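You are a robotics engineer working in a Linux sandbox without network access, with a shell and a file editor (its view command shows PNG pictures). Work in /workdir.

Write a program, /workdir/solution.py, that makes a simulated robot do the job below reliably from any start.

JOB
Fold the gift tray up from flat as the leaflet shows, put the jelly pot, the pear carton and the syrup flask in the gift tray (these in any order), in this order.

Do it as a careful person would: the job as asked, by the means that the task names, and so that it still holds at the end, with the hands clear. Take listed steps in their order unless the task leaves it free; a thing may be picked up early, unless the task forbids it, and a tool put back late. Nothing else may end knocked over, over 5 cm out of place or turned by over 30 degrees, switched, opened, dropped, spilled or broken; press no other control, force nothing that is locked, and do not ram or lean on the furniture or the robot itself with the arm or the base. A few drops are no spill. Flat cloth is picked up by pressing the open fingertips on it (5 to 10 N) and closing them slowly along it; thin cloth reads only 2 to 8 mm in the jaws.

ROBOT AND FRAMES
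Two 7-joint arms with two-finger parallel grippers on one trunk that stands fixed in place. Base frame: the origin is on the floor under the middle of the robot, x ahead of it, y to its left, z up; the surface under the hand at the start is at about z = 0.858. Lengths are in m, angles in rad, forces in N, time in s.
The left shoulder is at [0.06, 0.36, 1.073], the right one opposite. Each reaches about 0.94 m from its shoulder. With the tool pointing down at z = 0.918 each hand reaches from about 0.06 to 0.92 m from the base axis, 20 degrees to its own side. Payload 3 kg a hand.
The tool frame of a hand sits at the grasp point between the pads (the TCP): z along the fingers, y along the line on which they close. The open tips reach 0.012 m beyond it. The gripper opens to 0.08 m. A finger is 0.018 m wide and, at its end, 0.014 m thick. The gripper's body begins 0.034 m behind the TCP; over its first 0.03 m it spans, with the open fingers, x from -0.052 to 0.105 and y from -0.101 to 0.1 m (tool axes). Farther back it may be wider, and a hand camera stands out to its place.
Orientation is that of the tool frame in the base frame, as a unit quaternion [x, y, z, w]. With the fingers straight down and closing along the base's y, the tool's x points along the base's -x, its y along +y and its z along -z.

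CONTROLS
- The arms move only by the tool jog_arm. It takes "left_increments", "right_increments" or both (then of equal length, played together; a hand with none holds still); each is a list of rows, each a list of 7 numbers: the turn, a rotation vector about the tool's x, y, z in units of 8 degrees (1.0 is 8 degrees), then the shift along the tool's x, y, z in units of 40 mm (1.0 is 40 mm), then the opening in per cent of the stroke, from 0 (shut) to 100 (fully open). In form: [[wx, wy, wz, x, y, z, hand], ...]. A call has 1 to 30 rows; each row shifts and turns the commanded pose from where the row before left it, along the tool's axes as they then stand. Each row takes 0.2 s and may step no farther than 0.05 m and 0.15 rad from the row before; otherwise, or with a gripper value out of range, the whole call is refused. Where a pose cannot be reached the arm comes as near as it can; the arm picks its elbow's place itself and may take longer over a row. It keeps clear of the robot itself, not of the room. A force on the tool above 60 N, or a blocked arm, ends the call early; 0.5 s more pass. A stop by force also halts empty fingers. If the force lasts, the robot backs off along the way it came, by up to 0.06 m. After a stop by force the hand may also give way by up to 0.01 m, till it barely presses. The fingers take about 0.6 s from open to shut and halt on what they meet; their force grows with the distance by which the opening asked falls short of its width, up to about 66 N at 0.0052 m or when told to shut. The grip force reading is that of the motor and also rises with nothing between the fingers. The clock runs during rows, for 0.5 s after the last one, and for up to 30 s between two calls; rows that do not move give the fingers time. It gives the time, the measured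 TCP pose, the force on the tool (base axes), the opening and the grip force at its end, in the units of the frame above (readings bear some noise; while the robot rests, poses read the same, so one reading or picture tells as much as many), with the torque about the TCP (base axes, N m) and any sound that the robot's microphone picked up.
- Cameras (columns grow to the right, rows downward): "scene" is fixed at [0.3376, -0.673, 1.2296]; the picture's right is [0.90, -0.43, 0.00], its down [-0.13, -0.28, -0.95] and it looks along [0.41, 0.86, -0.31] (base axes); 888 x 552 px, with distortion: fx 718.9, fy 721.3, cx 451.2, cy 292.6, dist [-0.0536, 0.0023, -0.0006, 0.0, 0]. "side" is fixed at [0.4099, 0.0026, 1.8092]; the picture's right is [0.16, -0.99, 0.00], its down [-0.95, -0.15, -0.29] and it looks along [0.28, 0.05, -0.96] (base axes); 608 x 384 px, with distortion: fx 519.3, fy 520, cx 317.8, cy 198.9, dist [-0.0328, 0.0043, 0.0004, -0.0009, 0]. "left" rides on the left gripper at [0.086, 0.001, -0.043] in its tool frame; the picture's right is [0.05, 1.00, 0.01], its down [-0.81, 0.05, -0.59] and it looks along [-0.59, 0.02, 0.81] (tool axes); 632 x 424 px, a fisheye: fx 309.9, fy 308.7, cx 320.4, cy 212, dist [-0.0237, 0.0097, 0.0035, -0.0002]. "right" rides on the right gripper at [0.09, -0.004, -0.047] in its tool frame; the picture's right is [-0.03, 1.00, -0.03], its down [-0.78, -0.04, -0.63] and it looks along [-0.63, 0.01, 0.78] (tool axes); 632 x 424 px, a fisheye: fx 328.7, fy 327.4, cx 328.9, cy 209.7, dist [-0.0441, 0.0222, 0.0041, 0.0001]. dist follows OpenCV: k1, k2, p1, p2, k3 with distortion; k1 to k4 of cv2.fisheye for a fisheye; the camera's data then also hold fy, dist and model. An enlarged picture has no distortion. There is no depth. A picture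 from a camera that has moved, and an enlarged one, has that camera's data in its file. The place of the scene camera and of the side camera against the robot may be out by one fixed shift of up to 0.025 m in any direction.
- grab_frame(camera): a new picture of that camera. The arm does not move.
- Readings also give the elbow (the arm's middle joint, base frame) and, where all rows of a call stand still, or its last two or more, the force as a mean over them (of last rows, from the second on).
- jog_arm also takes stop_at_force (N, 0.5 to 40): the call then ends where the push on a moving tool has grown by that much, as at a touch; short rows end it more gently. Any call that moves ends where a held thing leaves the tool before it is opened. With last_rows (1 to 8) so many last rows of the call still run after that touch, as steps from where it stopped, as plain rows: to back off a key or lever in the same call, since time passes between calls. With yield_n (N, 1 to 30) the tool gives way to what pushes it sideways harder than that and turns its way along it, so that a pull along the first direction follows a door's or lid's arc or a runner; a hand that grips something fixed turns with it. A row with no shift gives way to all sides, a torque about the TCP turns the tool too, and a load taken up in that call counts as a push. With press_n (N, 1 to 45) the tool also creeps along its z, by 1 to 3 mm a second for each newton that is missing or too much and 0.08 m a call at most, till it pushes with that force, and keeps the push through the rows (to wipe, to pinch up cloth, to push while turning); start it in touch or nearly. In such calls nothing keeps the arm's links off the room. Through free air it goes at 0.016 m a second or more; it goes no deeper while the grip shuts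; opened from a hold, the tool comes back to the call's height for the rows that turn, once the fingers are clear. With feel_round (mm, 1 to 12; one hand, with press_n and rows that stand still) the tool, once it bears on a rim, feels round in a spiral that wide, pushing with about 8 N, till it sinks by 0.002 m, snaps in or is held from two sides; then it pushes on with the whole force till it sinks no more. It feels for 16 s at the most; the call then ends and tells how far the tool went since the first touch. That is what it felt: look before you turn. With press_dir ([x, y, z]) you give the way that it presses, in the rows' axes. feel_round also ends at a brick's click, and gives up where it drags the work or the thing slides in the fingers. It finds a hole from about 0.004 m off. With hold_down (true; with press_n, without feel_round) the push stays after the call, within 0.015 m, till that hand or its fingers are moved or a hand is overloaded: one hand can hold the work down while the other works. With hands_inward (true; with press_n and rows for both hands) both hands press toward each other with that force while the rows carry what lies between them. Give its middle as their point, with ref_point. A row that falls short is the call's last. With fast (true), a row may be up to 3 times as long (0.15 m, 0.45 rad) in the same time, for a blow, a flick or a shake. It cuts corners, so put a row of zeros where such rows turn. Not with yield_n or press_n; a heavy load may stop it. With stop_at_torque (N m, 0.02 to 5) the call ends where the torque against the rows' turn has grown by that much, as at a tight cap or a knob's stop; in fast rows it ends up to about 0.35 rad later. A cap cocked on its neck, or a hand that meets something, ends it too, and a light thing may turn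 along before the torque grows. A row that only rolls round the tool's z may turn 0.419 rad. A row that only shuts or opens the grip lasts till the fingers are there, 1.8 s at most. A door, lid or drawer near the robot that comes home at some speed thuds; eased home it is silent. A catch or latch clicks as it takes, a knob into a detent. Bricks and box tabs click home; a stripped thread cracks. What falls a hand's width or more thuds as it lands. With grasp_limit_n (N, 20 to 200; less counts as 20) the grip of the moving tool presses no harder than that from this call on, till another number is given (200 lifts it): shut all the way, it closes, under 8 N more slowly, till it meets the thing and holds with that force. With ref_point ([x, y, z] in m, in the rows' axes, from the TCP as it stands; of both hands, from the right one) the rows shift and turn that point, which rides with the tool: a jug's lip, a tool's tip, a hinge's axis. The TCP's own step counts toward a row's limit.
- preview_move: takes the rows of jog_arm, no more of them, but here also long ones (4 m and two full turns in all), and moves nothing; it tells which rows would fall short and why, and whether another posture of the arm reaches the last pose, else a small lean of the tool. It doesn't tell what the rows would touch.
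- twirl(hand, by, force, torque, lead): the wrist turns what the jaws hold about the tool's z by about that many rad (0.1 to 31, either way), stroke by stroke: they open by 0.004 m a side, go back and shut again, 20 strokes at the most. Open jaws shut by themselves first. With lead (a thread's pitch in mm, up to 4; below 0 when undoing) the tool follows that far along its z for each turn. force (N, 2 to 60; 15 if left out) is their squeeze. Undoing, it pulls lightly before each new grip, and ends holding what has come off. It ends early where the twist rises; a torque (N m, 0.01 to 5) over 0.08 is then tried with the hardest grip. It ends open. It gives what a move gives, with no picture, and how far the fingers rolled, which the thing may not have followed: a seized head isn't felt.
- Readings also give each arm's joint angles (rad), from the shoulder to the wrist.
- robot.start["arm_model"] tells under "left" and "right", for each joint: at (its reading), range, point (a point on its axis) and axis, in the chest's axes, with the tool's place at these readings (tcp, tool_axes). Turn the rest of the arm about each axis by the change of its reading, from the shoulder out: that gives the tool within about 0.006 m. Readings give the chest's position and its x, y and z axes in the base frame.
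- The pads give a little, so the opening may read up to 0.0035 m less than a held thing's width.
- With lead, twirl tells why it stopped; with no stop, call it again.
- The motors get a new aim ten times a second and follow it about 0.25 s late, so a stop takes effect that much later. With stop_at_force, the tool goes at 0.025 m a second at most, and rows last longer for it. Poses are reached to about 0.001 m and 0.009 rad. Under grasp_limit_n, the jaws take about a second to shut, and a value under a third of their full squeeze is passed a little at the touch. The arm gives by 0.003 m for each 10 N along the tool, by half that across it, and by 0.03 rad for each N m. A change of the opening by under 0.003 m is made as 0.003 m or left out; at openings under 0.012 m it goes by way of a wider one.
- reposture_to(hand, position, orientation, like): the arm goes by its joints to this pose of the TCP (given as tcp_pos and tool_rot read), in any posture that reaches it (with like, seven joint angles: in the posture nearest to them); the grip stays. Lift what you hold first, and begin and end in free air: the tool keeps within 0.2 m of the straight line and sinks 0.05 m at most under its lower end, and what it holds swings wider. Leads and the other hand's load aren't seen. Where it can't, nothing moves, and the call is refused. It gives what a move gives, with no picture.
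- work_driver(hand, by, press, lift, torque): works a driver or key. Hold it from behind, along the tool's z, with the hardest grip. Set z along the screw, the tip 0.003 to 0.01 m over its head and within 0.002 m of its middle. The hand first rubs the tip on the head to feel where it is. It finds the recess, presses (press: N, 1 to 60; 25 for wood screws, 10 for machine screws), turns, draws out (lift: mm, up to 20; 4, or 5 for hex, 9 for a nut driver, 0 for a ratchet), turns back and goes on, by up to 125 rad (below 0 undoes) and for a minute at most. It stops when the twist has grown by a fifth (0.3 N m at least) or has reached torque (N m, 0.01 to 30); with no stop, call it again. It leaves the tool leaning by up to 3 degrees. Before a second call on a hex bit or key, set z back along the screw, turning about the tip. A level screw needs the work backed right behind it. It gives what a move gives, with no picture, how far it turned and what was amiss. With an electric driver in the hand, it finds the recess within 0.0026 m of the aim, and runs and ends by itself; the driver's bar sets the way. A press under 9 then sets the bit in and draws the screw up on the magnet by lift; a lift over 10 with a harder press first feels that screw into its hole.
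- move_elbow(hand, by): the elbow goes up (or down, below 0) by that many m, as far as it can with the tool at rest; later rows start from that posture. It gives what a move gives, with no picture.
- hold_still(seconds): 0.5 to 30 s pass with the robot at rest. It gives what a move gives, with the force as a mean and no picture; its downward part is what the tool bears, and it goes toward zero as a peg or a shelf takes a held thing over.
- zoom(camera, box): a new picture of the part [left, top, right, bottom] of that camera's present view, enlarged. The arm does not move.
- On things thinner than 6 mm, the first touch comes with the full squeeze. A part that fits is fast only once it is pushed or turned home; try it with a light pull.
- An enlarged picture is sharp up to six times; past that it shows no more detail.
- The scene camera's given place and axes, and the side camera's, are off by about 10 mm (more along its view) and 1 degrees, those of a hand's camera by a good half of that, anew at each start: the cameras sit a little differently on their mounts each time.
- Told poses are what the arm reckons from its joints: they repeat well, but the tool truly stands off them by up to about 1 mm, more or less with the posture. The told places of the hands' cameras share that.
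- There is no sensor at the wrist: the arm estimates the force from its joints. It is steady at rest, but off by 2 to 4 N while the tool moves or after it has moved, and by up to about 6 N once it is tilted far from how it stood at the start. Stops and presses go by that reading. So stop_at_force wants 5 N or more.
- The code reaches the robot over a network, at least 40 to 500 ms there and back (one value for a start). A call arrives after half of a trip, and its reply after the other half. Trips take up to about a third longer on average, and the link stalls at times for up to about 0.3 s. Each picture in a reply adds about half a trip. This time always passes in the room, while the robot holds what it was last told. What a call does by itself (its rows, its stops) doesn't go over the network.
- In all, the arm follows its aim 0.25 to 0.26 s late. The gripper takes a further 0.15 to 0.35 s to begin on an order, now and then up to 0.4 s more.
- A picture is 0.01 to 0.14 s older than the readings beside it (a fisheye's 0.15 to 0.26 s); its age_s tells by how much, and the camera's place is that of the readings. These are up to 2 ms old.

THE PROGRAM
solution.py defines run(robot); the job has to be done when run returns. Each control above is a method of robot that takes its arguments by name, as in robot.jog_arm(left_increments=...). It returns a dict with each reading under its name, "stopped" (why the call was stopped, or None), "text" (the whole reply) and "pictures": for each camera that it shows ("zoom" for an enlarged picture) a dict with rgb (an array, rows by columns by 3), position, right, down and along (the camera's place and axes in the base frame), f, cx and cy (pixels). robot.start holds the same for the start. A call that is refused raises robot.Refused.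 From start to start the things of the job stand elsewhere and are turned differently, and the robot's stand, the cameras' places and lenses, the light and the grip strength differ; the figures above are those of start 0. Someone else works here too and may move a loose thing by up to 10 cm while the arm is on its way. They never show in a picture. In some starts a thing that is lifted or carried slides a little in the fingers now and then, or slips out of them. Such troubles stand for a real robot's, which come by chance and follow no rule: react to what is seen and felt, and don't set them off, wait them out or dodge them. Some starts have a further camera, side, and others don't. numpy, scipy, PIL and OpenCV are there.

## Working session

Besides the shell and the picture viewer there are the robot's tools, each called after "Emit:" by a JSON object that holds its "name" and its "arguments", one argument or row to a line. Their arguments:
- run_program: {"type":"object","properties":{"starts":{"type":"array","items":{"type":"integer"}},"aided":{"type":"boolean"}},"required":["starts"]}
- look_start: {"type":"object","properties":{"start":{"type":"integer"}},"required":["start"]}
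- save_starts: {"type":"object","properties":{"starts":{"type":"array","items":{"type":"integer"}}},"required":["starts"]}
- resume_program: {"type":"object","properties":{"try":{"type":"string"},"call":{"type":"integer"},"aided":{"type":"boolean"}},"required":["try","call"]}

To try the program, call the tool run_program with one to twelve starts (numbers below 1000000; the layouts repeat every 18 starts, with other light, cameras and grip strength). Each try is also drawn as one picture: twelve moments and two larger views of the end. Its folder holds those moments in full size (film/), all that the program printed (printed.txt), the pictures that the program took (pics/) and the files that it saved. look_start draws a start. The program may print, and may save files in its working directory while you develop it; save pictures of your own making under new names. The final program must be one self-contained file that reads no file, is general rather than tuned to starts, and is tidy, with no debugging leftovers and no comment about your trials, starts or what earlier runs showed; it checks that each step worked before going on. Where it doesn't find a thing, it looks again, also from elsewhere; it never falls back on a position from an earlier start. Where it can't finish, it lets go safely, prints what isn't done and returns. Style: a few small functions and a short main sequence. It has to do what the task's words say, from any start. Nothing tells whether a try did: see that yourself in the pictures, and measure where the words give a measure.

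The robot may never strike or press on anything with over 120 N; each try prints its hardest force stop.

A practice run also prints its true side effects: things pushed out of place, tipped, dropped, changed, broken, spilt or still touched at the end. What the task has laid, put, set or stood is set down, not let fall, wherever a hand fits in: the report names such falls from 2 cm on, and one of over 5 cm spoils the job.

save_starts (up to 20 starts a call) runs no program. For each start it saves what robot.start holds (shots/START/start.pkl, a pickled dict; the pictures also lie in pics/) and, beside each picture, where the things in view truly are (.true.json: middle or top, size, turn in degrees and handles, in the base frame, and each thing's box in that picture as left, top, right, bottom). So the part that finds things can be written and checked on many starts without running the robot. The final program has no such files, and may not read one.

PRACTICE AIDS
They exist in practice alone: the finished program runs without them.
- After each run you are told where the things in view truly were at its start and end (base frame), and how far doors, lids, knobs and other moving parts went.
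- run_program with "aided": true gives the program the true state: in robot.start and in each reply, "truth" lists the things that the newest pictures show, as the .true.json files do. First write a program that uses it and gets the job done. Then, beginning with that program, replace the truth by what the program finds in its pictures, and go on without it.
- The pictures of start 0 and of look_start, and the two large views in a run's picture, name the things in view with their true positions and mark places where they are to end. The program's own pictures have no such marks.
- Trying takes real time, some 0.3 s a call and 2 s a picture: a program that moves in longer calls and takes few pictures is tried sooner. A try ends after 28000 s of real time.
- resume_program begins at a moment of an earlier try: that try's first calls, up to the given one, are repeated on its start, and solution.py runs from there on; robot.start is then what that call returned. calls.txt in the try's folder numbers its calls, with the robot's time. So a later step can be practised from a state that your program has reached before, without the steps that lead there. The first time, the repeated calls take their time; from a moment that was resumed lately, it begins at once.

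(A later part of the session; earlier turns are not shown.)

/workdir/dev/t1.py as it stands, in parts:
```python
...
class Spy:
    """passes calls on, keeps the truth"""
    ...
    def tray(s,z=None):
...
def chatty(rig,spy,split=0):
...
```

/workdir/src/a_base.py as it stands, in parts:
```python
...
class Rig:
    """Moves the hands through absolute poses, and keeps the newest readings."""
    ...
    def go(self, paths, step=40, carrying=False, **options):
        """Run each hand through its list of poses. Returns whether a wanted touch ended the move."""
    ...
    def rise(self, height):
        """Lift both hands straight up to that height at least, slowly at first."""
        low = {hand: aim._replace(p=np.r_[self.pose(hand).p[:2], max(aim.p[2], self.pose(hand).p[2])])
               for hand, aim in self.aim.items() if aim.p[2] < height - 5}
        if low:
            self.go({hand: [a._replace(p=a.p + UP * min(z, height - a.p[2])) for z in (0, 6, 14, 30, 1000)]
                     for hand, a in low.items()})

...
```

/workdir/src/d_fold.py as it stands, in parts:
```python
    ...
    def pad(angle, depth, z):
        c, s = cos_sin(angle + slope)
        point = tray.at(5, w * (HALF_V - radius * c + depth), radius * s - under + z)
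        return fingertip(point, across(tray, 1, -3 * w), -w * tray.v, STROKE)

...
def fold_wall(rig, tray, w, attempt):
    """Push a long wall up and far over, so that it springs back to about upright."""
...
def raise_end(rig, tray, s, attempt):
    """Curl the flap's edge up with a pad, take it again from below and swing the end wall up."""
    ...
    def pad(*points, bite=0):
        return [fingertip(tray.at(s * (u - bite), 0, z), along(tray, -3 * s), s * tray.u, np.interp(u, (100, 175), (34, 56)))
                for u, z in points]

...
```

```bash
cd /workdir && cat src/d_fold.py && cat dev/t1.py dev/t2.py dev/t3.py
```

```text
# ---------------------------------------------------------------- folding

def across(tray, s, roll=0):
    """Fingers down and closing across the tray, camera toward the end s."""
    return turn(tray.u, roll) @ tool(-UP, s * tray.u)


def slanted(tray, roll=0):
    """The right hand leaning away from the left one, so that both fit over the tray's middle."""
    return turn(tray.u, roll) @ tool(tray.u - UP, tray.u)


def along(tray, roll=0, tilt=0):
    """Fingers down and closing along the tray, camera toward the robot."""
    return turn(tray.u, tilt) @ turn(tray.v, roll) @ tool(-UP, -tray.v)


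def steady(tray, s):
    """One finger on the floor near the end s, the near wall between the jaws."""
    return fingertip(tray.at(s * 70, -30, CARD), across(tray, s, 12), tray.v, STROKE, FINGER)


def take_places(rig, tray, worker, start, hold, press):
    """The worker goes to its start while the other hand presses the card onto the table."""
    holder = "left" if worker == "right" else "right"
    rig.hover({holder: hold, worker: start}, tray.z + 150)
    rig.go({holder: [hold._replace(p=hold.p - UP * press)], worker: [start]}, step=4)


def crease_wall(rig, tray, w, attempt):
    """A flat wall offers no hold: pin it down and tilt the rest of the blank up by its far edge."""
    edge = np.array([2 * HALF_V, 0]) + WALL * np.array(cos_sin(max(tray.angle("wall", -w), 0)))
    radius, slope = np.hypot(*edge), np.degrees(np.arctan2(edge[1], edge[0]))
    under, bite = min(.7 * edge[1], 6), 5 + 1.5 * attempt

    def pad(angle, depth, z):
        c, s = cos_sin(angle + slope)
        point = tray.at(5, w * (HALF_V - radius * c + depth), radius * s - under + z)
        return fingertip(point, across(tray, 1, -3 * w), -w * tray.v, STROKE)

    hold = fingertip(tray.at(-5, w * 99, CARD), slanted(tray, -5 * w), -w * tray.v, 50 if w > 0 else STROKE, FINGER)
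    take_places(rig, tray, "left", pad(0, -8, 1.2), hold, 19)
    rig.go({"left": [pad(0, -1, .8), pad(0, 1, -1), pad(0, bite, -1), pad(0, bite, 0)]}, step=3)
    rig.go({"left": [pad(a, bite + .15 * min(a, 20), 1.2) for a in np.linspace(4.2, 42, 10)]}, step=8)
    rig.go({"left": [pad(a, 5, 1.2) for a in (35, 30, 25, 20)] + [pad(20, -20, 0)]}, step=12)


def fold_wall(rig, tray, w, attempt):
    """Push a long wall up and far over, so that it springs back to about upright."""
    worker = HAND[-w]
    R = slanted(tray) if w > 0 else across(tray, 1)

    def back(out, z):
        gap = np.clip(2 * (45 - out), 0, STROKE if w > 0 else 30)
        return fingertip(tray.at(-w * 30, w * (HALF_V + out), z), R, -w * tray.v, gap, FINGER)

    def arc(angle):
        c, s = cos_sin(angle)
        if angle <= 90:
            return back(WALL * c + 1.5 * s - 4, max(2, WALL * s - 8))
        return back(42 * c - 2.5 * s, 1.5 + 40 * s - 1.5 * c)

    hold = fingertip(tray.at(w * 30, -w * 30, CARD), across(tray, 1, 12) if w > 0 else slanted(tray, -4),
                     w * tray.v, STROKE, FINGER)
    take_places(rig, tray, worker, back(60, 2), hold, 16)
    rig.go({worker: [arc(a) for a in (15, 22, *range(30, 171, 10))]}, step=6)
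    for angle in (177, 183, 188, 192):
        if rig.force(worker)[2] < 24:
            rig.go({worker: [arc(angle)]}, step=4)
    rig.go({worker: [arc(a) for a in range(155, 64, -15)]}, step=12)


def fold_ears(rig, tray, s, attempt):
    """Sweep the ears at one end inward, well past square."""
    worker = HAND[s]

    def tips(w, angle, z):
        c, n = cos_sin(angle)
        off = 1.5 + 9 * abs(n) + FINGER * abs(c)
        return Pose(tray.at(s * (EAR_U + 40 * c + off * n), w * (HALF_V + 2 - 40 * n + off * c), z + TIP), across(tray, s), 0)

    take_places(rig, tray, worker, tips(1, -65, 65), steady(tray, -s), 12)
    for w in (1, -1):
        rig.go({worker: [tips(w, -65, 65), tips(w, -65, 30)]}, step=20)
        rig.go({worker: [tips(w, a, 30) for a in np.linspace(-50, 150, 14)]}, step=12)
        rig.go({worker: [tips(w, a, 30) for a in (120, 95, 70, 55)] + [tips(w, 55, 65)]}, step=20)


def raise_end(rig, tray, s, attempt):
    """Curl the flap's edge up with a pad, take it again from below and swing the end wall up."""
    worker = HAND[s]

    def pad(*points, bite=0):
        return [fingertip(tray.at(s * (u - bite), 0, z), along(tray, -3 * s), s * tray.u, np.interp(u, (100, 175), (34, 56)))
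                for u, z in points]

    bite = .5 + 1.5 * attempt
    take_places(rig, tray, worker, *pad((223, 1.2)), steady(tray, -s), 14)
    rig.go({worker: pad((216, .8), (214, -1)) + pad((211, -1), (211, 0), bite=bite)}, step=3)
    rig.go({worker: pad((210, 7), (208.5, 14), (206, 20.5), (202, 27), (195, 35), (188, 39), bite=bite)}, step=10)
    rig.go({worker: pad((203, 31), (218, 18), (219, 6), (209, 7), (196, 22), (180, 33), (170, 41), (159, 52),
                        (146, 61), (130, 67), (113, 69), (102, 68))}, step=8)
    rig.go({worker: [a._replace(gap=34) for a in pad((130, 70), (160, 72), (185, 74), (190, 110))]}, step=15)


def lock_end(rig, tray, s, attempt):
    """Roll the inner wall over the ears, pinch it upright and press its tabs into their slots."""
    worker = HAND[s]

    def back(u, z, gap):
        return fingertip(tray.at(s * u, 0, z), along(tray), -s * tray.u, gap, FINGER)

    def jaws(inner, outer, z, tilt=4):
        return Pose(tray.at(s * (inner + outer) / 2, 0, z + TIP), along(tray, 0, tilt), outer - inner)

    def pinch(z, gap=6):
        return jaws(EAR_U - gap / 2, EAR_U + gap / 2, z)

    take_places(rig, tray, worker, back(188, 64, 0), steady(tray, -s), 14)
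    rig.go({worker: [back(160, 64, 0), back(135, 72, 20), back(113, 74, 40), back(95, 70, 50), back(80, 62, 44),
                     jaws(78, 130, 56, 0)]}, step=7)
    # The outer pad keeps off the wall until the step in the finger has passed the wall's top.
    rig.go({worker: [jaws(78, 128, 40, 0), *[jaws(82, 128, 28, 0)] * 2, *[jaws(86, 119, 25)] * 2,
                     *[jaws(93, 118, 22)] * 2, *[pinch(20)] * 5]}, step=4)
    rig.clicked = False
    for z in (6, -2, -6, -9, -12, -14, -16, -18, -20):
        if not rig.clicked and rig.force(worker)[2] < 48:
            rig.go({worker: [pinch(z)]}, step=2)
    z = tray.local(rig.pose(worker).p)[2] - TIP - 1
    rig.go({worker: [pinch(z)] + [pinch(z, STROKE)] * 5}, step=4)

import pickle
np.set_printoptions(precision=1,suppress=True,linewidth=200)
class Spy:
    """passes calls on, keeps the truth"""
    def __init__(s,robot): s.r=robot; s.T={}; s.start=robot.start; s.Refused=robot.Refused; s.note(robot.start); s.n=0; s.log=[]
    def note(s,r):
        for t in r.get('truth') or []: s.T[t['name']]=t
    def __getattr__(s,n):
        def f(**k):
            r=getattr(s.r,n)(**k); s.note(r); s.n+=1
            x=' | '.join(l for l in r['text'].split('\n') if not l.startswith(('left_','right_','chest','time','stops so far')) and 'joints allow' not in l)
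            if n=='jog_arm' and x: print('  !',s.n,x[:230])
            return r
        return f
    def tray(s,z=None):
        T=s.T; t=T['gift tray']; P=lambda n:1000*np.array(T['gift tray '+n]['pivot'])
        a=np.radians(t['yaw']); u=np.array([np.cos(a),np.sin(a),0]); c=[1000*np.array(t['centre'])]
        try:
            u=u+2*unit(P('right outer wall')-P('left outer wall')); c+=[P(n) for n in ('back wall','front wall','left outer wall','right outer wall')]
        except KeyError: pass
        f=1 if u[1]>0 else -1; u=u*f; c=np.mean(c,0); folds={}
        for n,t2 in T.items():
            if 'now' in t2 and n.startswith('gift tray'):
                e=f if 'right' in n else -f; w=f if 'front' in n else -f
                k=('ear',e,w) if 'ear' in n else ('outer',e) if 'outer' in n else ('top',e) if 'top' in n else ('inner',e) if 'inner' in n else ('wall',w)
                folds[k]=t2['now']
        return Tray(c[0],c[1],np.degrees(np.arctan2(-u[0],u[1])),c[2]-1.5 if z is None else z,folds)
def brief(t):
    a=lambda *k:'%.0f'%t.angle(*k)
    return f"({t.x:.1f} {t.y:.1f} {t.yaw:.1f} z{t.z:.1f}) w {a('wall',1)},{a('wall',-1)}"+''.join(f" {'LR'[s<0]} e{a('ear',s,1)},{a('ear',s,-1)} {a('outer',s)}/{a('top',s)}/{a('inner',s)}" for s in (1,-1))
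def chatty(rig,spy,split=0):
    go=rig.go
    def one(paths,*a,**k):
        r=go(paths,*a,**k); t=spy.tray()
        print('    ',spy.n,*[f"{h[0]}{t.local(rig.pose(h).p)} F{rig.force(h)@np.c_[t.u,t.v,UP]} g{rig.pose(h).gap:.0f}" for h in HAND.values()],brief(t)); return r
    def go2(paths,*a,**k):
        if split and len(paths)==1:
            (h,p),=paths.items()
            for i in range(0,len(p),split): r=one({h:p[i:i+split]},*a,**k)
            return r
        return one(paths,*a,**k)
    rig.go=go2
GOAL={0:(490,220,0),1:(490,280,15),2:(490,200,0),3:(490,200,5),4:(490,280,5),5:(490,130,0),6:(490,200,8),7:(490,240,0),8:(490,190,0),9:(500,320,10),10:(490,180,5),11:(490,230,8),12:(490,280,0),13:(490,150,0),14:(490,250,0),15:(490,220,8),16:(490,150,5),17:(490,70,0)}
def run(robot):
    spy=Spy(robot); rig=Rig(spy); log=[]; go=rig.go
    def go2(paths,*a,**k):
        r=go(paths,*a,**k); t=spy.tray()
        print('    ',spy.n,*[f"{h[0]}{t.local(rig.pose(h).p)} F{rig.force(h)@np.c_[t.u,t.v,UP]} g{rig.pose(h).gap:.0f}" for h in HAND.values()],brief(t)); return r
    rig.go=go2
    def look(tag,slant=False,Rs=None,z=170):
        t=spy.tray(); rig.rise(t.z+150)
        Rs=Rs or {1:across(t,1),-1:slanted(t) if slant else across(t,-1)}
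        rig.go({HAND[s]:[rig.aim[HAND[s]]._replace(p=t.at(s*140,0,z)),Pose(t.at(s*140,0,z),Rs[s],80)] for s in HAND})
        rig.settle('left','right')
        rs={h:spy.grab_frame(camera=h) for h in HAND.values()}; t=spy.tray(Z[0])
        log.append(dict(tag=tag,tray=vars(t),pics={h:rs[h]['pictures'][h] for h in rs},pose={h:tuple(rig.pose(h)) for h in rs},T=dict(spy.T)))
        print('LOOK',tag,spy.n,brief(t)); return t
    Z=[None]
    try:
        t=spy.tray()
        C={0:(638,159),1:(554,249),2:(557,203),3:(634,166),4:(735,206),5:(670,102),6:(619,161),7:(604,211),8:(597,71),9:(541,284),10:(682,187),11:(665,236),12:(663,200),13:(593,121),14:(599,205),15:(578,204),16:(594,168),17:(612,-2)}
        k=min(C,key=lambda k:np.hypot(C[k][0]-t.x,C[k][1]-t.y)); G=np.array(GOAL[k],float); print('layout',k)
        for i in range(2):
            if i and abs(np.array([t.x,t.y,t.yaw])-G).max()<6: break
            P=lambda t,s,z:Pose(t.at(s*125,-30,CARD+TIP+3+z),across(t,s,-12),0)
            rig.hover({HAND[s]:P(t,s,0) for s in HAND},t.z+220)
            rig.go({HAND[s]:[P(t,s,-6)] for s in HAND},step=4)
            a=np.array([t.x,t.y,t.yaw]); rig.go({HAND[s]:[P(Tray(*(a+(G-a)*f),t.z),s,-6) for f in np.linspace(0,1,7)[1:]] for s in HAND},step=12)
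            print('touch',[round(rig.pose(h).p[2]-abs(rig.pose(h).R[2])@[9,14,12]-3-t.z,1) for h in HAND.values()])
            t=look('flat')
        look('flat',Rs={1:along(t),-1:along(t)},z=230)
        t=look('flat',True)
        for w in (1,-1):
            for n in range(3):
                crease_wall(rig,t,w,n); t=look('crease',True)
                if t.angle('wall',w)>7: break
        for w in (-1,1): fold_wall(rig,t,w,0); t=look('fold',True)
        look('walls',Rs={1:across(t,1),-1:along(t)},z=230); t=look('walls')
        for s in (1,-1): fold_ears(rig,t,s,0); t=look('ears')
        for s in (1,-1):
            for n in range(3):
                raise_end(rig,t,s,n); t=look('raise')
                if t.angle('outer',s)>15: break
            for n in range(2):
                lock_end(rig,t,s,n); t=look('lock')
                if rig.clicked: break
    except Trouble as e: print('TROUBLE',e,*[rig.reply[h+'_joint angles'] for h in HAND.values()])
    finally:
        pickle.dump(log,open('log.pkl','wb')); print(' '*3000+'.')
def run(robot):
    spy=Spy(robot); rig=Rig(spy); spy.grab_frame(camera='left'); chatty(rig,spy,2)
    try: fold_wall(rig,spy.tray(),-1,0)
    finally: print(' '*3000+'.')
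```

```bash
cd /workdir && cat show.sh det.sh mont.py dev/topv.py dev/tab.py; ls runs | tail -20; ls shots/0 shots/0/pics
```

```text
#!/bin/bash
# show.sh N [pattern]: key lines of the last N runs
for d in $(ls -d runs/* | tail -${1:-1}); do echo "== $d"; grep -v '^ *\.\?$' $d/printed.txt | grep -E "${2:-^[^ ]|^  !}" | sed 's/ *$//; s/  */ /g; s/\[ /[/g; s/ [LR] e-\?0,-\?0 -\?0\/-\?0\/-\?0//g' | cut -c1-${3:-230}; done
#!/bin/bash
# det.sh run from to
awk -v a=$2 -v b=$3 '/^     [0-9]/ && $1>=a && $1<=b' runs/$1/printed.txt | sed -E 's/  +/ /g; s/\[ /[/g; s/ \]/]/g; s/ [LR] e-?0,-?0 -?0\/-?0\/-?0//g; s/ z8[0-9.]+//; s/ -?0\/-?0\/-?0//g'
import sys,cv2,numpy as np
def mont(ims,cols,w=None):
    if w: ims=[cv2.resize(i,(w,int(i.shape[0]*w/i.shape[1])),interpolation=cv2.INTER_AREA if w<i.shape[1] else cv2.INTER_CUBIC) for i in ims]
    H=max(i.shape[0] for i in ims);W=max(i.shape[1] for i in ims)
    rows=-(-len(ims)//cols);o=np.zeros((rows*H,cols*W,3),np.uint8)
    for k,i in enumerate(ims): o[k//cols*H:k//cols*H+i.shape[0],k%cols*W:k%cols*W+i.shape[1]]=i
    return o
if __name__=='__main__':
    out,cols,w=sys.argv[1],int(sys.argv[2]),int(sys.argv[3])
    ims=[]
    for f in sys.argv[4:]:
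        i=cv2.imread(f); i=cv2.resize(i,(w,int(i.shape[0]*w/i.shape[1])),interpolation=cv2.INTER_AREA if w<i.shape[1] else cv2.INTER_CUBIC)
        cv2.putText(i,f[-34:],(3,12),0,0.4,(0,255,255),1); ims.append(i)
    cv2.imwrite(out,mont(ims,cols))
import numpy as np,cv2,pickle,sys
sys.path.insert(0,'.')
from mont import mont
def project(k,P):
    d=P-k['position']; x,y,z=d@k['right'],d@k['down'],d@k['along']; z=np.maximum(z,1e-6); x=x/z;y=y/z
    D=k.get('dist'); r2=x*x+y*y
    if k.get('model')=='fisheye':
        r=np.sqrt(r2)+1e-12;t=np.arctan(r);s=t*(1+D[0]*t**2+D[1]*t**4+D[2]*t**6+D[3]*t**8)/r;x,y=x*s,y*s
    elif D is not None:
        s=1+D[0]*r2+D[1]*r2**2+D[4]*r2**3; x,y=x*s+2*D[2]*x*y+D[3]*(r2+2*x*x),y*s+D[2]*(r2+2*y*y)+2*D[3]*x*y
    return np.stack([k['cx']+k['f']*x,k['cy']+k.get('fy',k['f'])*y],-1)
if __name__=='__main__':
  ims=[]
  for s in range(18):
    st=pickle.load(open(f'shots/{s}/start.pkl','rb'))
    X,Y=np.meshgrid(np.arange(1.0,0.2,-.0025),np.arange(.72,-.48,-.0025),indexing='ij')
    P=np.stack([X,Y,X*0+.86],-1); o=None
    for c,m in (('left',Y>0.02),('right',Y<=0.02)):
        k=st['pictures'][c]; uv=project(k,P).astype(np.float32); im=cv2.remap(k['rgb'][...,::-1],uv[...,0],uv[...,1],1)
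        o=im if o is None else np.where(m[...,None],im,o)
    k=st['pictures']['side']; uv=project(k,P).astype(np.float32); im=cv2.remap(k['rgb'][...,::-1],uv[...,0],uv[...,1],1)
    o=np.where(o.sum(-1,keepdims=True)==0,im,o).copy()
    for x in (.4,.6,.8): cv2.line(o,(0,int((1-x)/.0025)),(480,int((1-x)/.0025)),(0,255,0),1)
    for y in (0,): cv2.line(o,(int((.72-y)/.0025),0),(int((.72-y)/.0025),320),(0,255,0),1)
    cv2.putText(o,str(s),(5,25),0,.9,(0,255,255),2); ims.append(o)
  cv2.imwrite('v/a.png',mont(ims,4))
import json,glob,numpy as np
def truth(s):
    T={}
    for f in glob.glob(f'/workdir/shots/{s}/pics/*.true.json'):
        for t in json.load(open(f))['things']: T[t['name'] if t['name']!='juice glass' and 'cup' not in t['name'] else t['name']+str(t.get('centre'))]=t
    return T
if __name__=='__main__':
  for s in [k+j for k in range(18) for j in (0,18)]:
    T=truth(s); c=np.array(T['gift tray']['centre']); r=lambda t:'(%d,%d)'%tuple((np.array(t['centre'])-c)[:2]*100)
    print(s,c,(T['gift tray']['yaw'])%180-90,*[r(T[n]) for n in ('jelly pot','pear carton','syrup flask')],'glass',*[r(t) for n,t in T.items() if n.startswith('juice')])
040_start8
041_start8
042_start8
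043_start8
044_start8
045_start8
046_start8
047_start8
048_start8
049_start8
050_start8
051_start8
052_start8
053_start8
054_start8
055_start8
056_start16
056_start2
056_start9
057_start9
shots/0:
pics
start.pkl

shots/0/pics:
000_left.json
000_left.png
000_left.true.json
000_right.json
000_right.png
000_right.true.json
000_scene.json
000_scene.png
000_scene.true.json
000_side.json
000_side.png
000_side.true.json
```

```bash
cd /workdir && ./det.sh 057_start9 0 100; python3 dev/topv.py; cat shots/0/pics/000_scene.true.json | python3 -c "
import json,sys
for t in json.load(sys.stdin)['things']: print({k:v for k,v in t.items() if k!='box'})"
```

```text
 2 l[30.2 -140.3 33.5] F[-2.7 -2.4 -2.4] g0 r[-31.4 83. 41.] F[0.1 -1.8 1.4] g80 (508.4 319.6 3.2) w 17,13
 3 l[30. -141.3 14.] F[-0.2 2. -0.1] g0 r[-32.8 84.6 19.8] F[0.2 -0.9 23.] g80 (508.4 319.8 3.2) w 17,13
 4 l[30.3 -128.1 21.8] F[-1.3 -4. -1.4] g6 r[-32.7 84.5 19.8] F[0.3 -1. 23.2] g80 (508.6 319.8 3.2) w 17,21
 5 l[29.1 -132.8 34.2] F[0. -2.7 -6.4] g21 r[-32.1 80.1 19.8] F[0.4 -0.9 23.4] g80 (513.4 320.0 2.9) w 17,32
 6 l[28.5 -129.9 44.1] F[0.8 -7.9 -3.4] g30 r[-29.7 75.6 19.7] F[0.9 -0.3 23.3] g80 (517.8 320.0 2.0) w 17,44
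 7 l[28.6 -114.8 53.7] F[1.8 -10.8 5.1] g29 r[-29.9 75.3 19.8] F[0.9 -0.4 23.] g80 (517.8 320.0 2.0) w 17,65
 8 l[28. -97.9 54.8] F[1.1 -8.1 3.8] g30 r[-29.8 75.4 19.8] F[0.7 -0.6 22.6] g80 (517.8 320.0 2.0) w 17,89
 9 l[28.1 -83.6 51.6] F[-0.1 -6.2 6.7] g30 r[-29.9 75.4 19.8] F[0.7 -0.7 22.4] g80 (517.8 320.0 2.0) w 17,110
 10 l[28.3 -72.2 43.8] F[-0.4 -2.8 7.5] g30 r[-29.9 75.4 19.8] F[0.7 -0.7 23.2] g80 (517.8 320.0 2.0) w 17,130
 11 l[28.3 -65.3 36.1] F[0.2 -5.2 21.2] g30 r[-30. 75.3 19.8] F[0.9 -0.5 22.9] g80 (517.8 320.0 2.0) w 17,143 L e0,-16 R e0,-16
 12 l[28.3 -62.6 31.9] F[0.6 -5.1 24.3] g30 r[-30. 75.1 19.8] F[0.9 -0.2 22.7] g80 (517.8 320.0 2.0) w 17,149 L e0,-35 R e0,-35
 13 l[28.5 -72.7 41.7] F[-0.1 -0.4 4.8] g30 r[-29.8 75.4 19.8] F[0.9 -0.3 23.1] g80 (517.8 320.0 2.0) w 17,131 L e0,-19 R e0,-19
 14 l[28.5 -90.9 51.2] F[-3.6 -0.7 0.1] g30 r[-29.9 75.6 19.8] F[0.7 -0.4 22.5] g80 (517.8 320.0 2.0) w 17,100 L e0,-19 R e0,-19
 15 l[28. -112.8 51.8] F[-2.4 -0.5 0.9] g30 r[-29.8 75.5 19.8] F[0.5 -0.6 22.9] g80 (517.8 320.0 2.0) w 17,79 L e0,-19 R e0,-19
 16 l[28.1 -125. 48.] F[-1.9 -0.7 0.6] g30 r[-29.9 75.6 19.8] F[0.4 -0.8 22.4] g80 (517.8 320.0 2.0) w 17,79 L e0,-19 R e0,-19
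{'name': 'gift tray', 'centre': [0.638, 0.159, 0.859], 'size': [0.226, 0.133, 0.003], 'yaw': -42.0, 'tilt': 0, 'foot_top_z': [0.858, 0.861]}
{'name': 'jelly pot', 'centre': [0.517, -0.149, 0.901], 'size': [0.049, 0.049, 0.062], 'yaw': -99.0, 'tilt': 0, 'foot_top_z': [0.87, 0.932]}
{'name': 'gift tray inside', 'top': [0.641, 0.162, 0.861], 'size': [0.182, 0.106], 'yaw': -42.0}
{'name': 'pear carton', 'centre': [0.591, -0.2, 0.915], 'size': [0.06, 0.043, 0.091], 'yaw': 162.0, 'tilt': 0, 'foot_top_z': [0.87, 0.96]}
{'name': 'syrup flask', 'centre': [0.667, -0.227, 0.931], 'size': [0.044, 0.044, 0.122], 'yaw': -177.0, 'tilt': 0, 'foot_top_z': [0.87, 0.992]}
{'name': 'gift tray left back ear', 'centre': [0.596, 0.319, 0.859], 'handles': [[0.575, 0.333, 0.859]], 'moves': 'turns', 'axis': [0.67, 0.74, 0.0], 'pivot': [0.619, 0.3, 0.859], 'now': 0.0, 'shut_open': [90.0, 0.0]}
{'name': 'gift tray left inner wall', 'centre': [0.497, 0.288, 0.859], 'handles': [[0.485, 0.299, 0.859]], 'moves': 'turns', 'axis': [0.67, 0.74, 0.0], 'pivot': [0.514, 0.272, 0.859], 'now': 0.0, 'shut_open': [90.0, 0.0]}
{'name': 'gift tray left wall top', 'centre': [0.517, 0.27, 0.859], 'moves': 'turns', 'axis': [0.67, 0.74, 0.0], 'pivot': [0.519, 0.268, 0.859], 'now': 0.0, 'shut_open': [90.0, 0.0]}
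{'name': 'gift tray left outer wall', 'centre': [0.537, 0.252, 0.859], 'moves': 'turns', 'axis': [0.67, 0.74, 0.0], 'pivot': [0.555, 0.235, 0.859], 'now': 0.0, 'shut_open': [90.0, 0.0]}
{'name': 'gift tray right board', 'centre': [0.598, -0.188, 0.864], 'size': [0.118, 0.252, 0.012], 'yaw': -113.0, 'tilt': 0, 'foot_top_z': [0.858, 0.87]}
{'name': 'hazelnut cup', 'centre': [0.559, -0.398, 0.896], 'size': [0.104, 0.072, 0.075], 'yaw': -132.0, 'tilt': 0, 'foot_top_z': [0.858, 0.933], 'handles': [[0.529, -0.432, 0.899]]}
{'name': 'gift tray left front ear', 'centre': [0.475, 0.187, 0.859], 'handles': [[0.459, 0.207, 0.859]], 'moves': 'turns', 'axis': [0.67, 0.74, 0.0], 'pivot': [0.496, 0.166, 0.859], 'now': 0.0, 'shut_open': [90.0, 0.0]}
{'name': 'juice glass', 'centre': [0.688, 0.466, 0.901], 'size': [0.068, 0.068, 0.085], 'yaw': 84.0, 'tilt': 0, 'foot_top_z': [0.858, 0.943]}
{'name': 'gift tray back wall', 'centre': [0.7, 0.226, 0.859], 'moves': 'turns', 'axis': [0.74, -0.67, 0.0], 'pivot': [0.683, 0.208, 0.859], 'now': 0.0, 'shut_open': [90.0, 0.0]}
{'name': 'gift tray front wall', 'centre': [0.577, 0.092, 0.859], 'moves': 'turns', 'axis': [-0.74, 0.67, 0.0], 'pivot': [0.593, 0.11, 0.859], 'now': 0.0, 'shut_open': [90.0, 0.0]}
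{'name': 'juice glass', 'centre': [0.699, 0.566, 0.901], 'size': [0.068, 0.068, 0.085], 'yaw': 84.0, 'tilt': 0, 'foot_top_z': [0.858, 0.943]}
```

View /workdir/v/a.png

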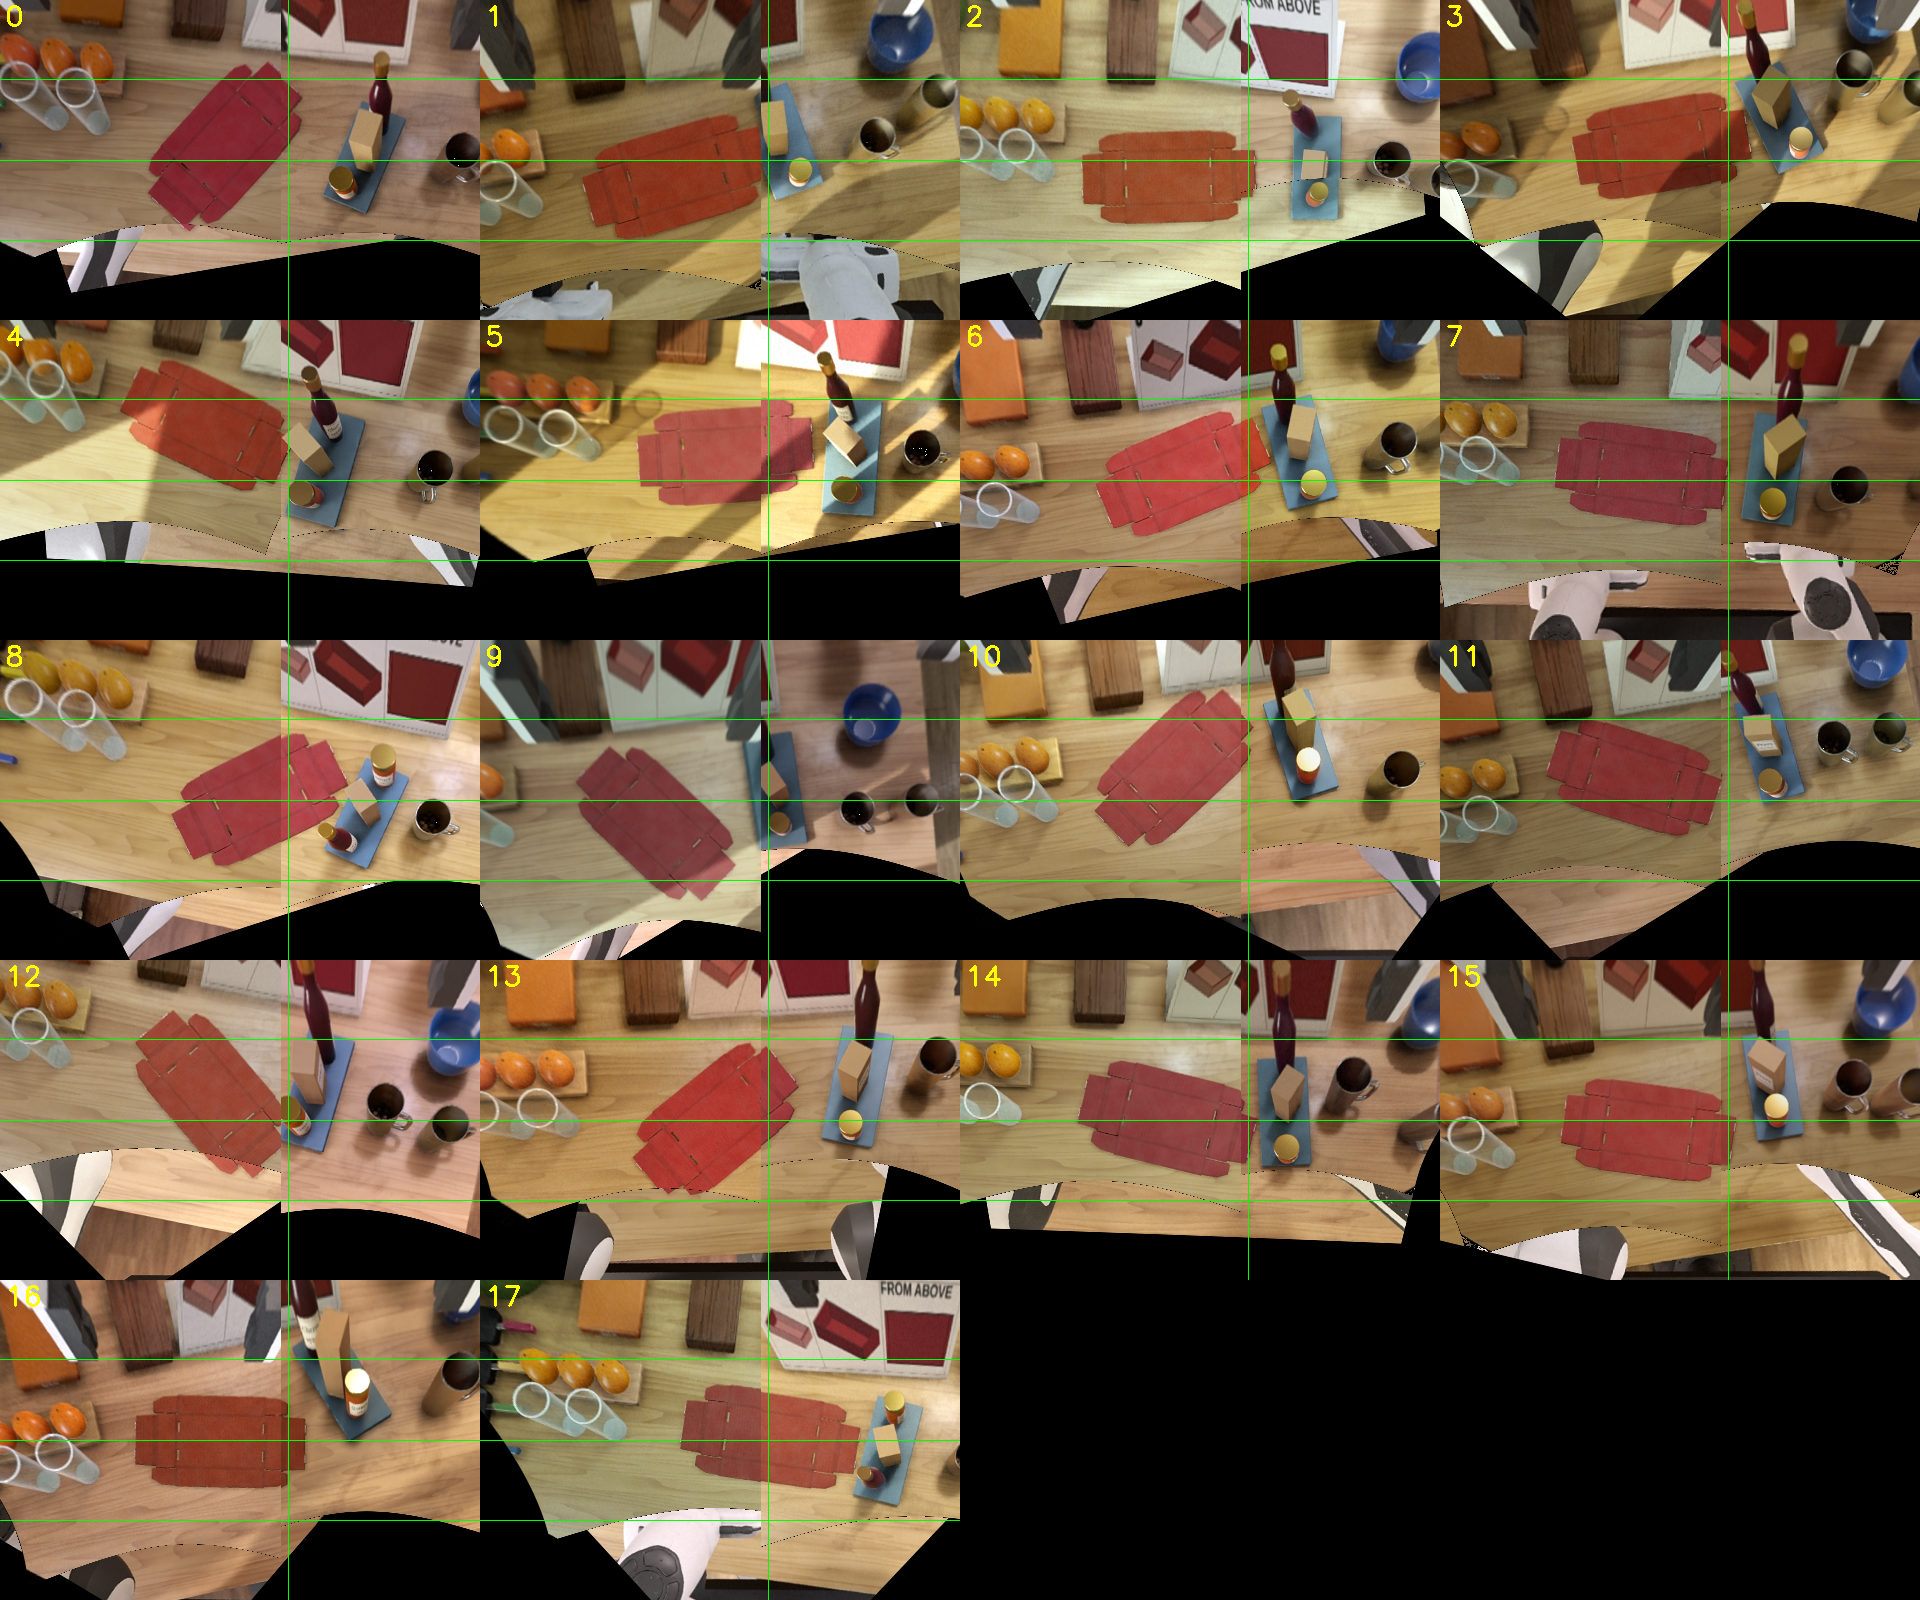

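```bash
cd /workdir && sed -i 's/gap = np.clip(2 \* (45 - out), 0, STROKE if w > 0 else 30)/gap = np.clip(2 * (15 - out), 0, STROKE if w > 0 else 30)/' src/d_fold.py && cat > dev/t3.py <<'E'
def run(robot):
    spy=Spy(robot); rig=Rig(spy); spy.grab_frame(camera='left'); chatty(rig,spy,4)
    try:
        t=spy.tray(); fold_wall(rig,t,-1,0); rig.rise(t.z+150); spy.grab_frame(camera='left'); fold_wall(rig,spy.tray(t.z),1,0)
    finally: print(' '*3000+'.')
E
cat src/a_base.py src/d_fold.py dev/t1.py dev/t3.py > solution.py
```

```text
(no output)
```

Emit:
{"name": "resume_program", "arguments": {
  "try": "056_start9",
  "call": 31,
  "aided": true
}}

```text
start 9: the program ran to its end; ended at 113 s after 26 calls; force stops 0; side effects: gift tray is still touched; picture: runs/058_start9/film.png
truly, at the start (base frame, m): gift tray middle [0.541, 0.284, 0.863], turned -134.0 degrees; jelly pot middle [0.532, -0.036, 0.903], turned -59.0 degrees; gift tray inside top [0.544, 0.281, 0.865], turned -134.0 degrees; pear carton middle [0.611, -0.022, 0.915], turned 34.0 degrees; syrup flask middle [0.713, 0.005, 0.942], turned 120.0 degrees; gift tray front wall middle [0.475, 0.346, 0.863], turned to 0.0 degrees (shut 90.0, open 0.0); gift tray right front ear middle [0.38, 0.245, 0.863], turned to 0.0 degrees (shut 90.0, open 0.0); gift tray right outer wall middle [0.446, 0.184, 0.863], turned to 0.0 degrees (shut 90.0, open 0.0); gift tray right wall top middle [0.427, 0.165, 0.863], turned to 0.0 degrees (shut 90.0, open 0.0); gift tray right inner wall middle [0.408, 0.145, 0.863], turned to 0.0 degrees (shut 90.0, open 0.0); gift tray back wall middle [0.606, 0.221, 0.863], turned to 0.0 degrees (shut 90.0, open 0.0); gift tray right back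 ear middle [0.509, 0.121, 0.863], turned to 0.0 degrees (shut 90.0, open 0.0); gift tray left front ear middle [0.573, 0.446, 0.863], turned to 0.0 degrees (shut 90.0, open 0.0); hazelnut cup middle [0.548, -0.21, 0.899], turned -136.0 degrees; gift tray left outer wall middle [0.636, 0.383, 0.863], turned to 0.0 degrees (shut 90.0, open 0.0); gift tray left wall top middle [0.655, 0.403, 0.863], turned to 0.0 degrees (shut 90.0, open 0.0)
truly, at the end (base frame, m): gift tray middle [0.511, 0.319, 0.863], turned -88.0 degrees; jelly pot middle [0.532, -0.036, 0.903], turned -59.0 degrees; gift tray inside top [0.515, 0.319, 0.865], turned -88.0 degrees; pear carton middle [0.611, -0.022, 0.915], turned 34.0 degrees; syrup flask middle [0.713, 0.005, 0.942], turned 120.0 degrees; gift tray front wall middle [0.445, 0.317, 0.887], turned to 89.7 degrees (shut 90.0, open 0.0); gift tray back wall middle [0.578, 0.322, 0.887], turned to 89.7 degrees (shut 90.0, open 0.0); gift tray left front ear middle [0.421, 0.448, 0.886], turned to -40.4 degrees (shut 90.0, open 0.0); gift tray right back ear middle [0.6, 0.189, 0.886], turned to -35.0 degrees (shut 90.0, open 0.0); gift tray left outer wall middle [0.506, 0.457, 0.863], turned to 0.0 degrees (shut 90.0, open 0.0); gift tray right outer wall middle [0.517, 0.182, 0.863], turned to -0.0 degrees (shut 90.0, open 0.0); gift tray left wall top middle [0.505, 0.484, 0.863], turned to 0.1 degrees (shut 90.0, open 0.0); gift tray right front ear middle [0.431, 0.184, 0.886], turned to -40.4 degrees (shut 90.0, open 0.0); gift tray left back ear middle [0.591, 0.456, 0.886], turned to -37.4 degrees (shut 90.0, open 0.0); gift tray right wall top middle [0.518, 0.154, 0.863], turned to 0.1 degrees (shut 90.0, open 0.0);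 gift tray left inner wall middle [0.504, 0.511, 0.863], turned to 0.0 degrees (shut 90.0, open 0.0)
truly, parts that move: gift tray front wall turns from 90 (shut) to 0 (open) degrees: 0 at the start, 0 to 161.7 on the way, 89.7 at the end; gift tray right front ear turns from 90 (shut) to 0 (open) degrees: 0 at the start, -78.9 to 0.3 on the way, -40.4 at the end; gift tray right outer wall turns from 90 (shut) to 0 (open) degrees: 0 at the start, 0 to 0.2 on the way, -0 at the end; gift tray right wall top turns from 90 (shut) to 0 (open) degrees: 0 at the start, 0 to 0.1 on the way, 0.1 at the end; gift tray right inner wall turns from 90 (shut) to 0 (open) degrees: 0 at the start, 0 to 0 on the way, 0 at the end; gift tray back wall turns from 90 (shut) to 0 (open) degrees: 0 at the start, 0 to 159.5 on the way, 89.7 at the end; gift tray right back ear turns from 90 (shut) to 0 (open) degrees: 0 at the start, -67.9 to 0.1 on the way, -35 at the end; gift tray left front ear turns from 90 (shut) to 0 (open) degrees: 0 at the start, -78.9 to 0.1 on the way, -40.4 at the end
                                                                                                                                                                                                                                                                                                                                                                                                                                                                                                                                                                                                                                                                                                                                                                                                                                                                                                                                                                                                                                                                                                                                                                                                                                                                                                                                                       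                                                                                                                                                                                                                                                                                                                                                                                                                                                                                                                                                                                                                                                                                                                                                                                                                                                                                                                                                                                                                                                                                                                                                                                                                                           .
```

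```bash
cd /workdir && ./det.sh 058_start9 0 100
```

```text
 2 l[29.8 -141.5 34.1] F[-3. -2. -2.2] g0 r[-31.2 83.1 41.8] F[-0. -1.6 1.5] g80 (508.4 319.6 3.2) w 17,13
 3 l[31. -139.7 14.7] F[-0.3 2.2 0.7] g0 r[-31.9 84.4 19.8] F[1.8 0.4 23.7] g80 (508.4 319.6 3.2) w 17,13
 4 l[31.2 -117.5 33.7] F[-0. -7.1 -3.5] g0 r[-31.8 84.2 19.7] F[0. -0.1 24.2] g80 (509.0 319.8 3.0) w 17,37
 5 l[31. -97.8 51.1] F[-0.5 -5.9 -1.7] g17 r[-31.5 84.2 19.7] F[-0.2 0.5 24.] g80 (509.6 319.6 2.8) w 17,81
 6 l[30.6 -76.5 47.9] F[0.1 -7.9 -0.8] g29 r[-31.6 84.2 19.8] F[0. 1.1 23.6] g79 (510.2 320.0 2.7) w 17,121
 7 l[30.2 -61.1 33.7] F[2.9 -19. 14.8] g28 r[-31.2 84. 19.9] F[0.6 2.2 23.3] g79 (510.8 320.0 2.4) w 17,148 L e0,-28 R e0,-28
 8 l[30. -58.2 26.9] F[1.8 -13.1 16.] g29 r[-31.2 84. 19.9] F[0.4 2.6 22.7] g79 (510.8 320.0 2.4) w 17,160 L e0,-72 R e0,-72
 9 l[30.3 -57.5 25.] F[2.2 -15.6 23.] g28 r[-30.7 82.6 19.9] F[0.4 0.5 22.5] g80 (510.8 320.0 2.4) w 17,161 L e0,-79 R e0,-79
 10 l[30.1 -56.9 24.] F[2.8 -19.7 32.2] g28 r[-30.7 82.5 19.9] F[1.2 1.1 22.3] g80 (510.8 320.0 2.4) w 17,162 L e0,-79 R e0,-79
 11 l[30.2 -80.9 51.6] F[0.8 -0.1 1.9] g30 r[-30.6 82.5 19.8] F[-0.2 -0.6 23.6] g80 (511.0 320.0 2.4) w 17,114 L e0,-40 R e0,-40
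 12 l[29.3 -100. 48.4] F[-0.5 0.6 1.2] g0 r[-30.6 82.5 19.8] F[-0.3 -0.4 23.4] g80 (511.0 320.0 2.4) w 17,90 L e0,-40 R e0,-40
 13 l[30.9 -99. 149.7] F[-0.8 -2. 0.3] g0 r[-30.1 82.1 150.8] F[-0.3 -1.4 3.4] g80 (510.8 319.8 2.4) w 17,90 L e0,-40 R e0,-40
 15 l[31.1 -79.2 46.2] F[-0.7 -0.6 -0.8] g80 r[-32. 140.6 36.8] F[0.2 -1.1 2.9] g0 (510.8 319.8 2.4) w 17,90 L e0,-40 R e0,-40
 16 l[30.4 -79.4 21.9] F[5.9 -12.8 35.9] g77 r[-32. 140.3 17.] F[1.4 -1.4 2.3] g0 (511.2 319.6 2.3) w 17,90 L e0,-40 R e0,-40
 17 l[30.2 -79.4 21.9] F[5.5 -13.1 36.3] g77 r[-32.4 116. 37.8] F[2.9 4.5 0.3] g0 (511.4 319.4 2.2) w 44,90 L e0,-40 R e0,-40
 18 l[30.1 -79.4 21.9] F[5.3 -12.5 36.] g77 r[-32.9 97. 54.5] F[-0.9 2.5 -0.2] g18 (511.4 319.4 2.2) w 82,90 L e0,-40 R e0,-40
 19 l[30.3 -79.4 21.9] F[5.1 -12.3 35.2] g77 r[-33.1 97.4 54.6] F[-2.6 2.9 3.4] g75 (511.4 319.2 2.2) w 120,90 L e0,-40 R e0,-40
 20 l[30.2 -79.3 21.9] F[6. -12.4 35.7] g77 r[-33. 84.5 41.2] F[-1.8 5.5 16.] g79 (511.4 319.2 2.2) w 143,90 L e-17,-40 R e-17,-40
 21 l[30.3 -79.4 21.9] F[5.7 -11.9 35.3] g77 r[-33.1 81.9 37.] F[-2.9 3.2 21.8] g80 (511.4 319.2 2.2) w 148,90 L e-31,-40 R e-31,-40
 22 l[30.2 -79.4 21.9] F[5.3 -11.5 34.8] g77 r[-32.8 79.2 30.5] F[-4.6 -2.1 19.] g80 (511.4 319.2 2.2) w 158,90 L e-67,-40 R e-67,-40
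 23 l[30.2 -79.4 21.9] F[5.3 -11.3 35.1] g77 r[-32.2 81.9 28.3] F[1.1 4.1 21.] g79 (511.4 319.2 2.2) w 159,90 L e-73,-40 R e-68,-40
 24 l[30.1 -79.3 21.9] F[5.2 -11.6 35.] g77 r[-32. 83.4 26.9] F[1.1 4.3 24.9] g79 (511.4 319.2 2.2) w 160,90 L e-74,-40 R e-68,-40
 25 l[30.1 -79.2 21.9] F[5. -11.9 35.3] g77 r[-31.5 95.3 55.2] F[-0.8 -1.1 3.7] g63 (511.4 319.2 2.2) w 116,90 L e-37,-40 R e-35,-40
 26 l[30.1 -79.2 21.9] F[5. -12. 35.7] g77 r[-31. 97.6 50.9] F[-0.4 -1.5 3.4] g0 (511.4 319.2 2.2) w 90,90 L e-37,-40 R e-35,-40
```

```bash
cd /workdir && python3 - <<'E'
s=open('src/d_fold.py').read()
s=s.replace('''    rig.go({worker: pad((210, 7), (208.5, 14), (206, 20.5), (202, 27), (195, 35), (188, 39), bite=bite)}, step=10)
''','''    rig.go({worker: pad((210, 7), (208.5, 14), (206, 20.5), (202, 27), bite=bite)}, step=10)
    rig.go({worker: pad((212, 20), (220, 10), (220, .5), (213, .5), (210, 6), (206, 14), (200, 22), (193, 29), (184, 33), (176, 33))}, step=6)
''').replace("pad((203, 31), (218, 18)","pad((190, 33), (203, 31), (218, 18)")
open('src/d_fold.py','w').write(s)
E
cat > dev/t3.py <<'E'
def run(robot):
    spy=Spy(robot); rig=Rig(spy); spy.grab_frame(camera='left'); chatty(rig,spy,2)
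    try:
        t=spy.tray()
        for s in (1,-1):
            raise_end(rig,spy.tray(t.z),s,0); rig.rise(t.z+150); spy.grab_frame(camera='left')
    finally: print(' '*3000+'.')
E
cat src/a_base.py src/d_fold.py dev/t1.py dev/t3.py > solution.py
```

```text
(no output)
```

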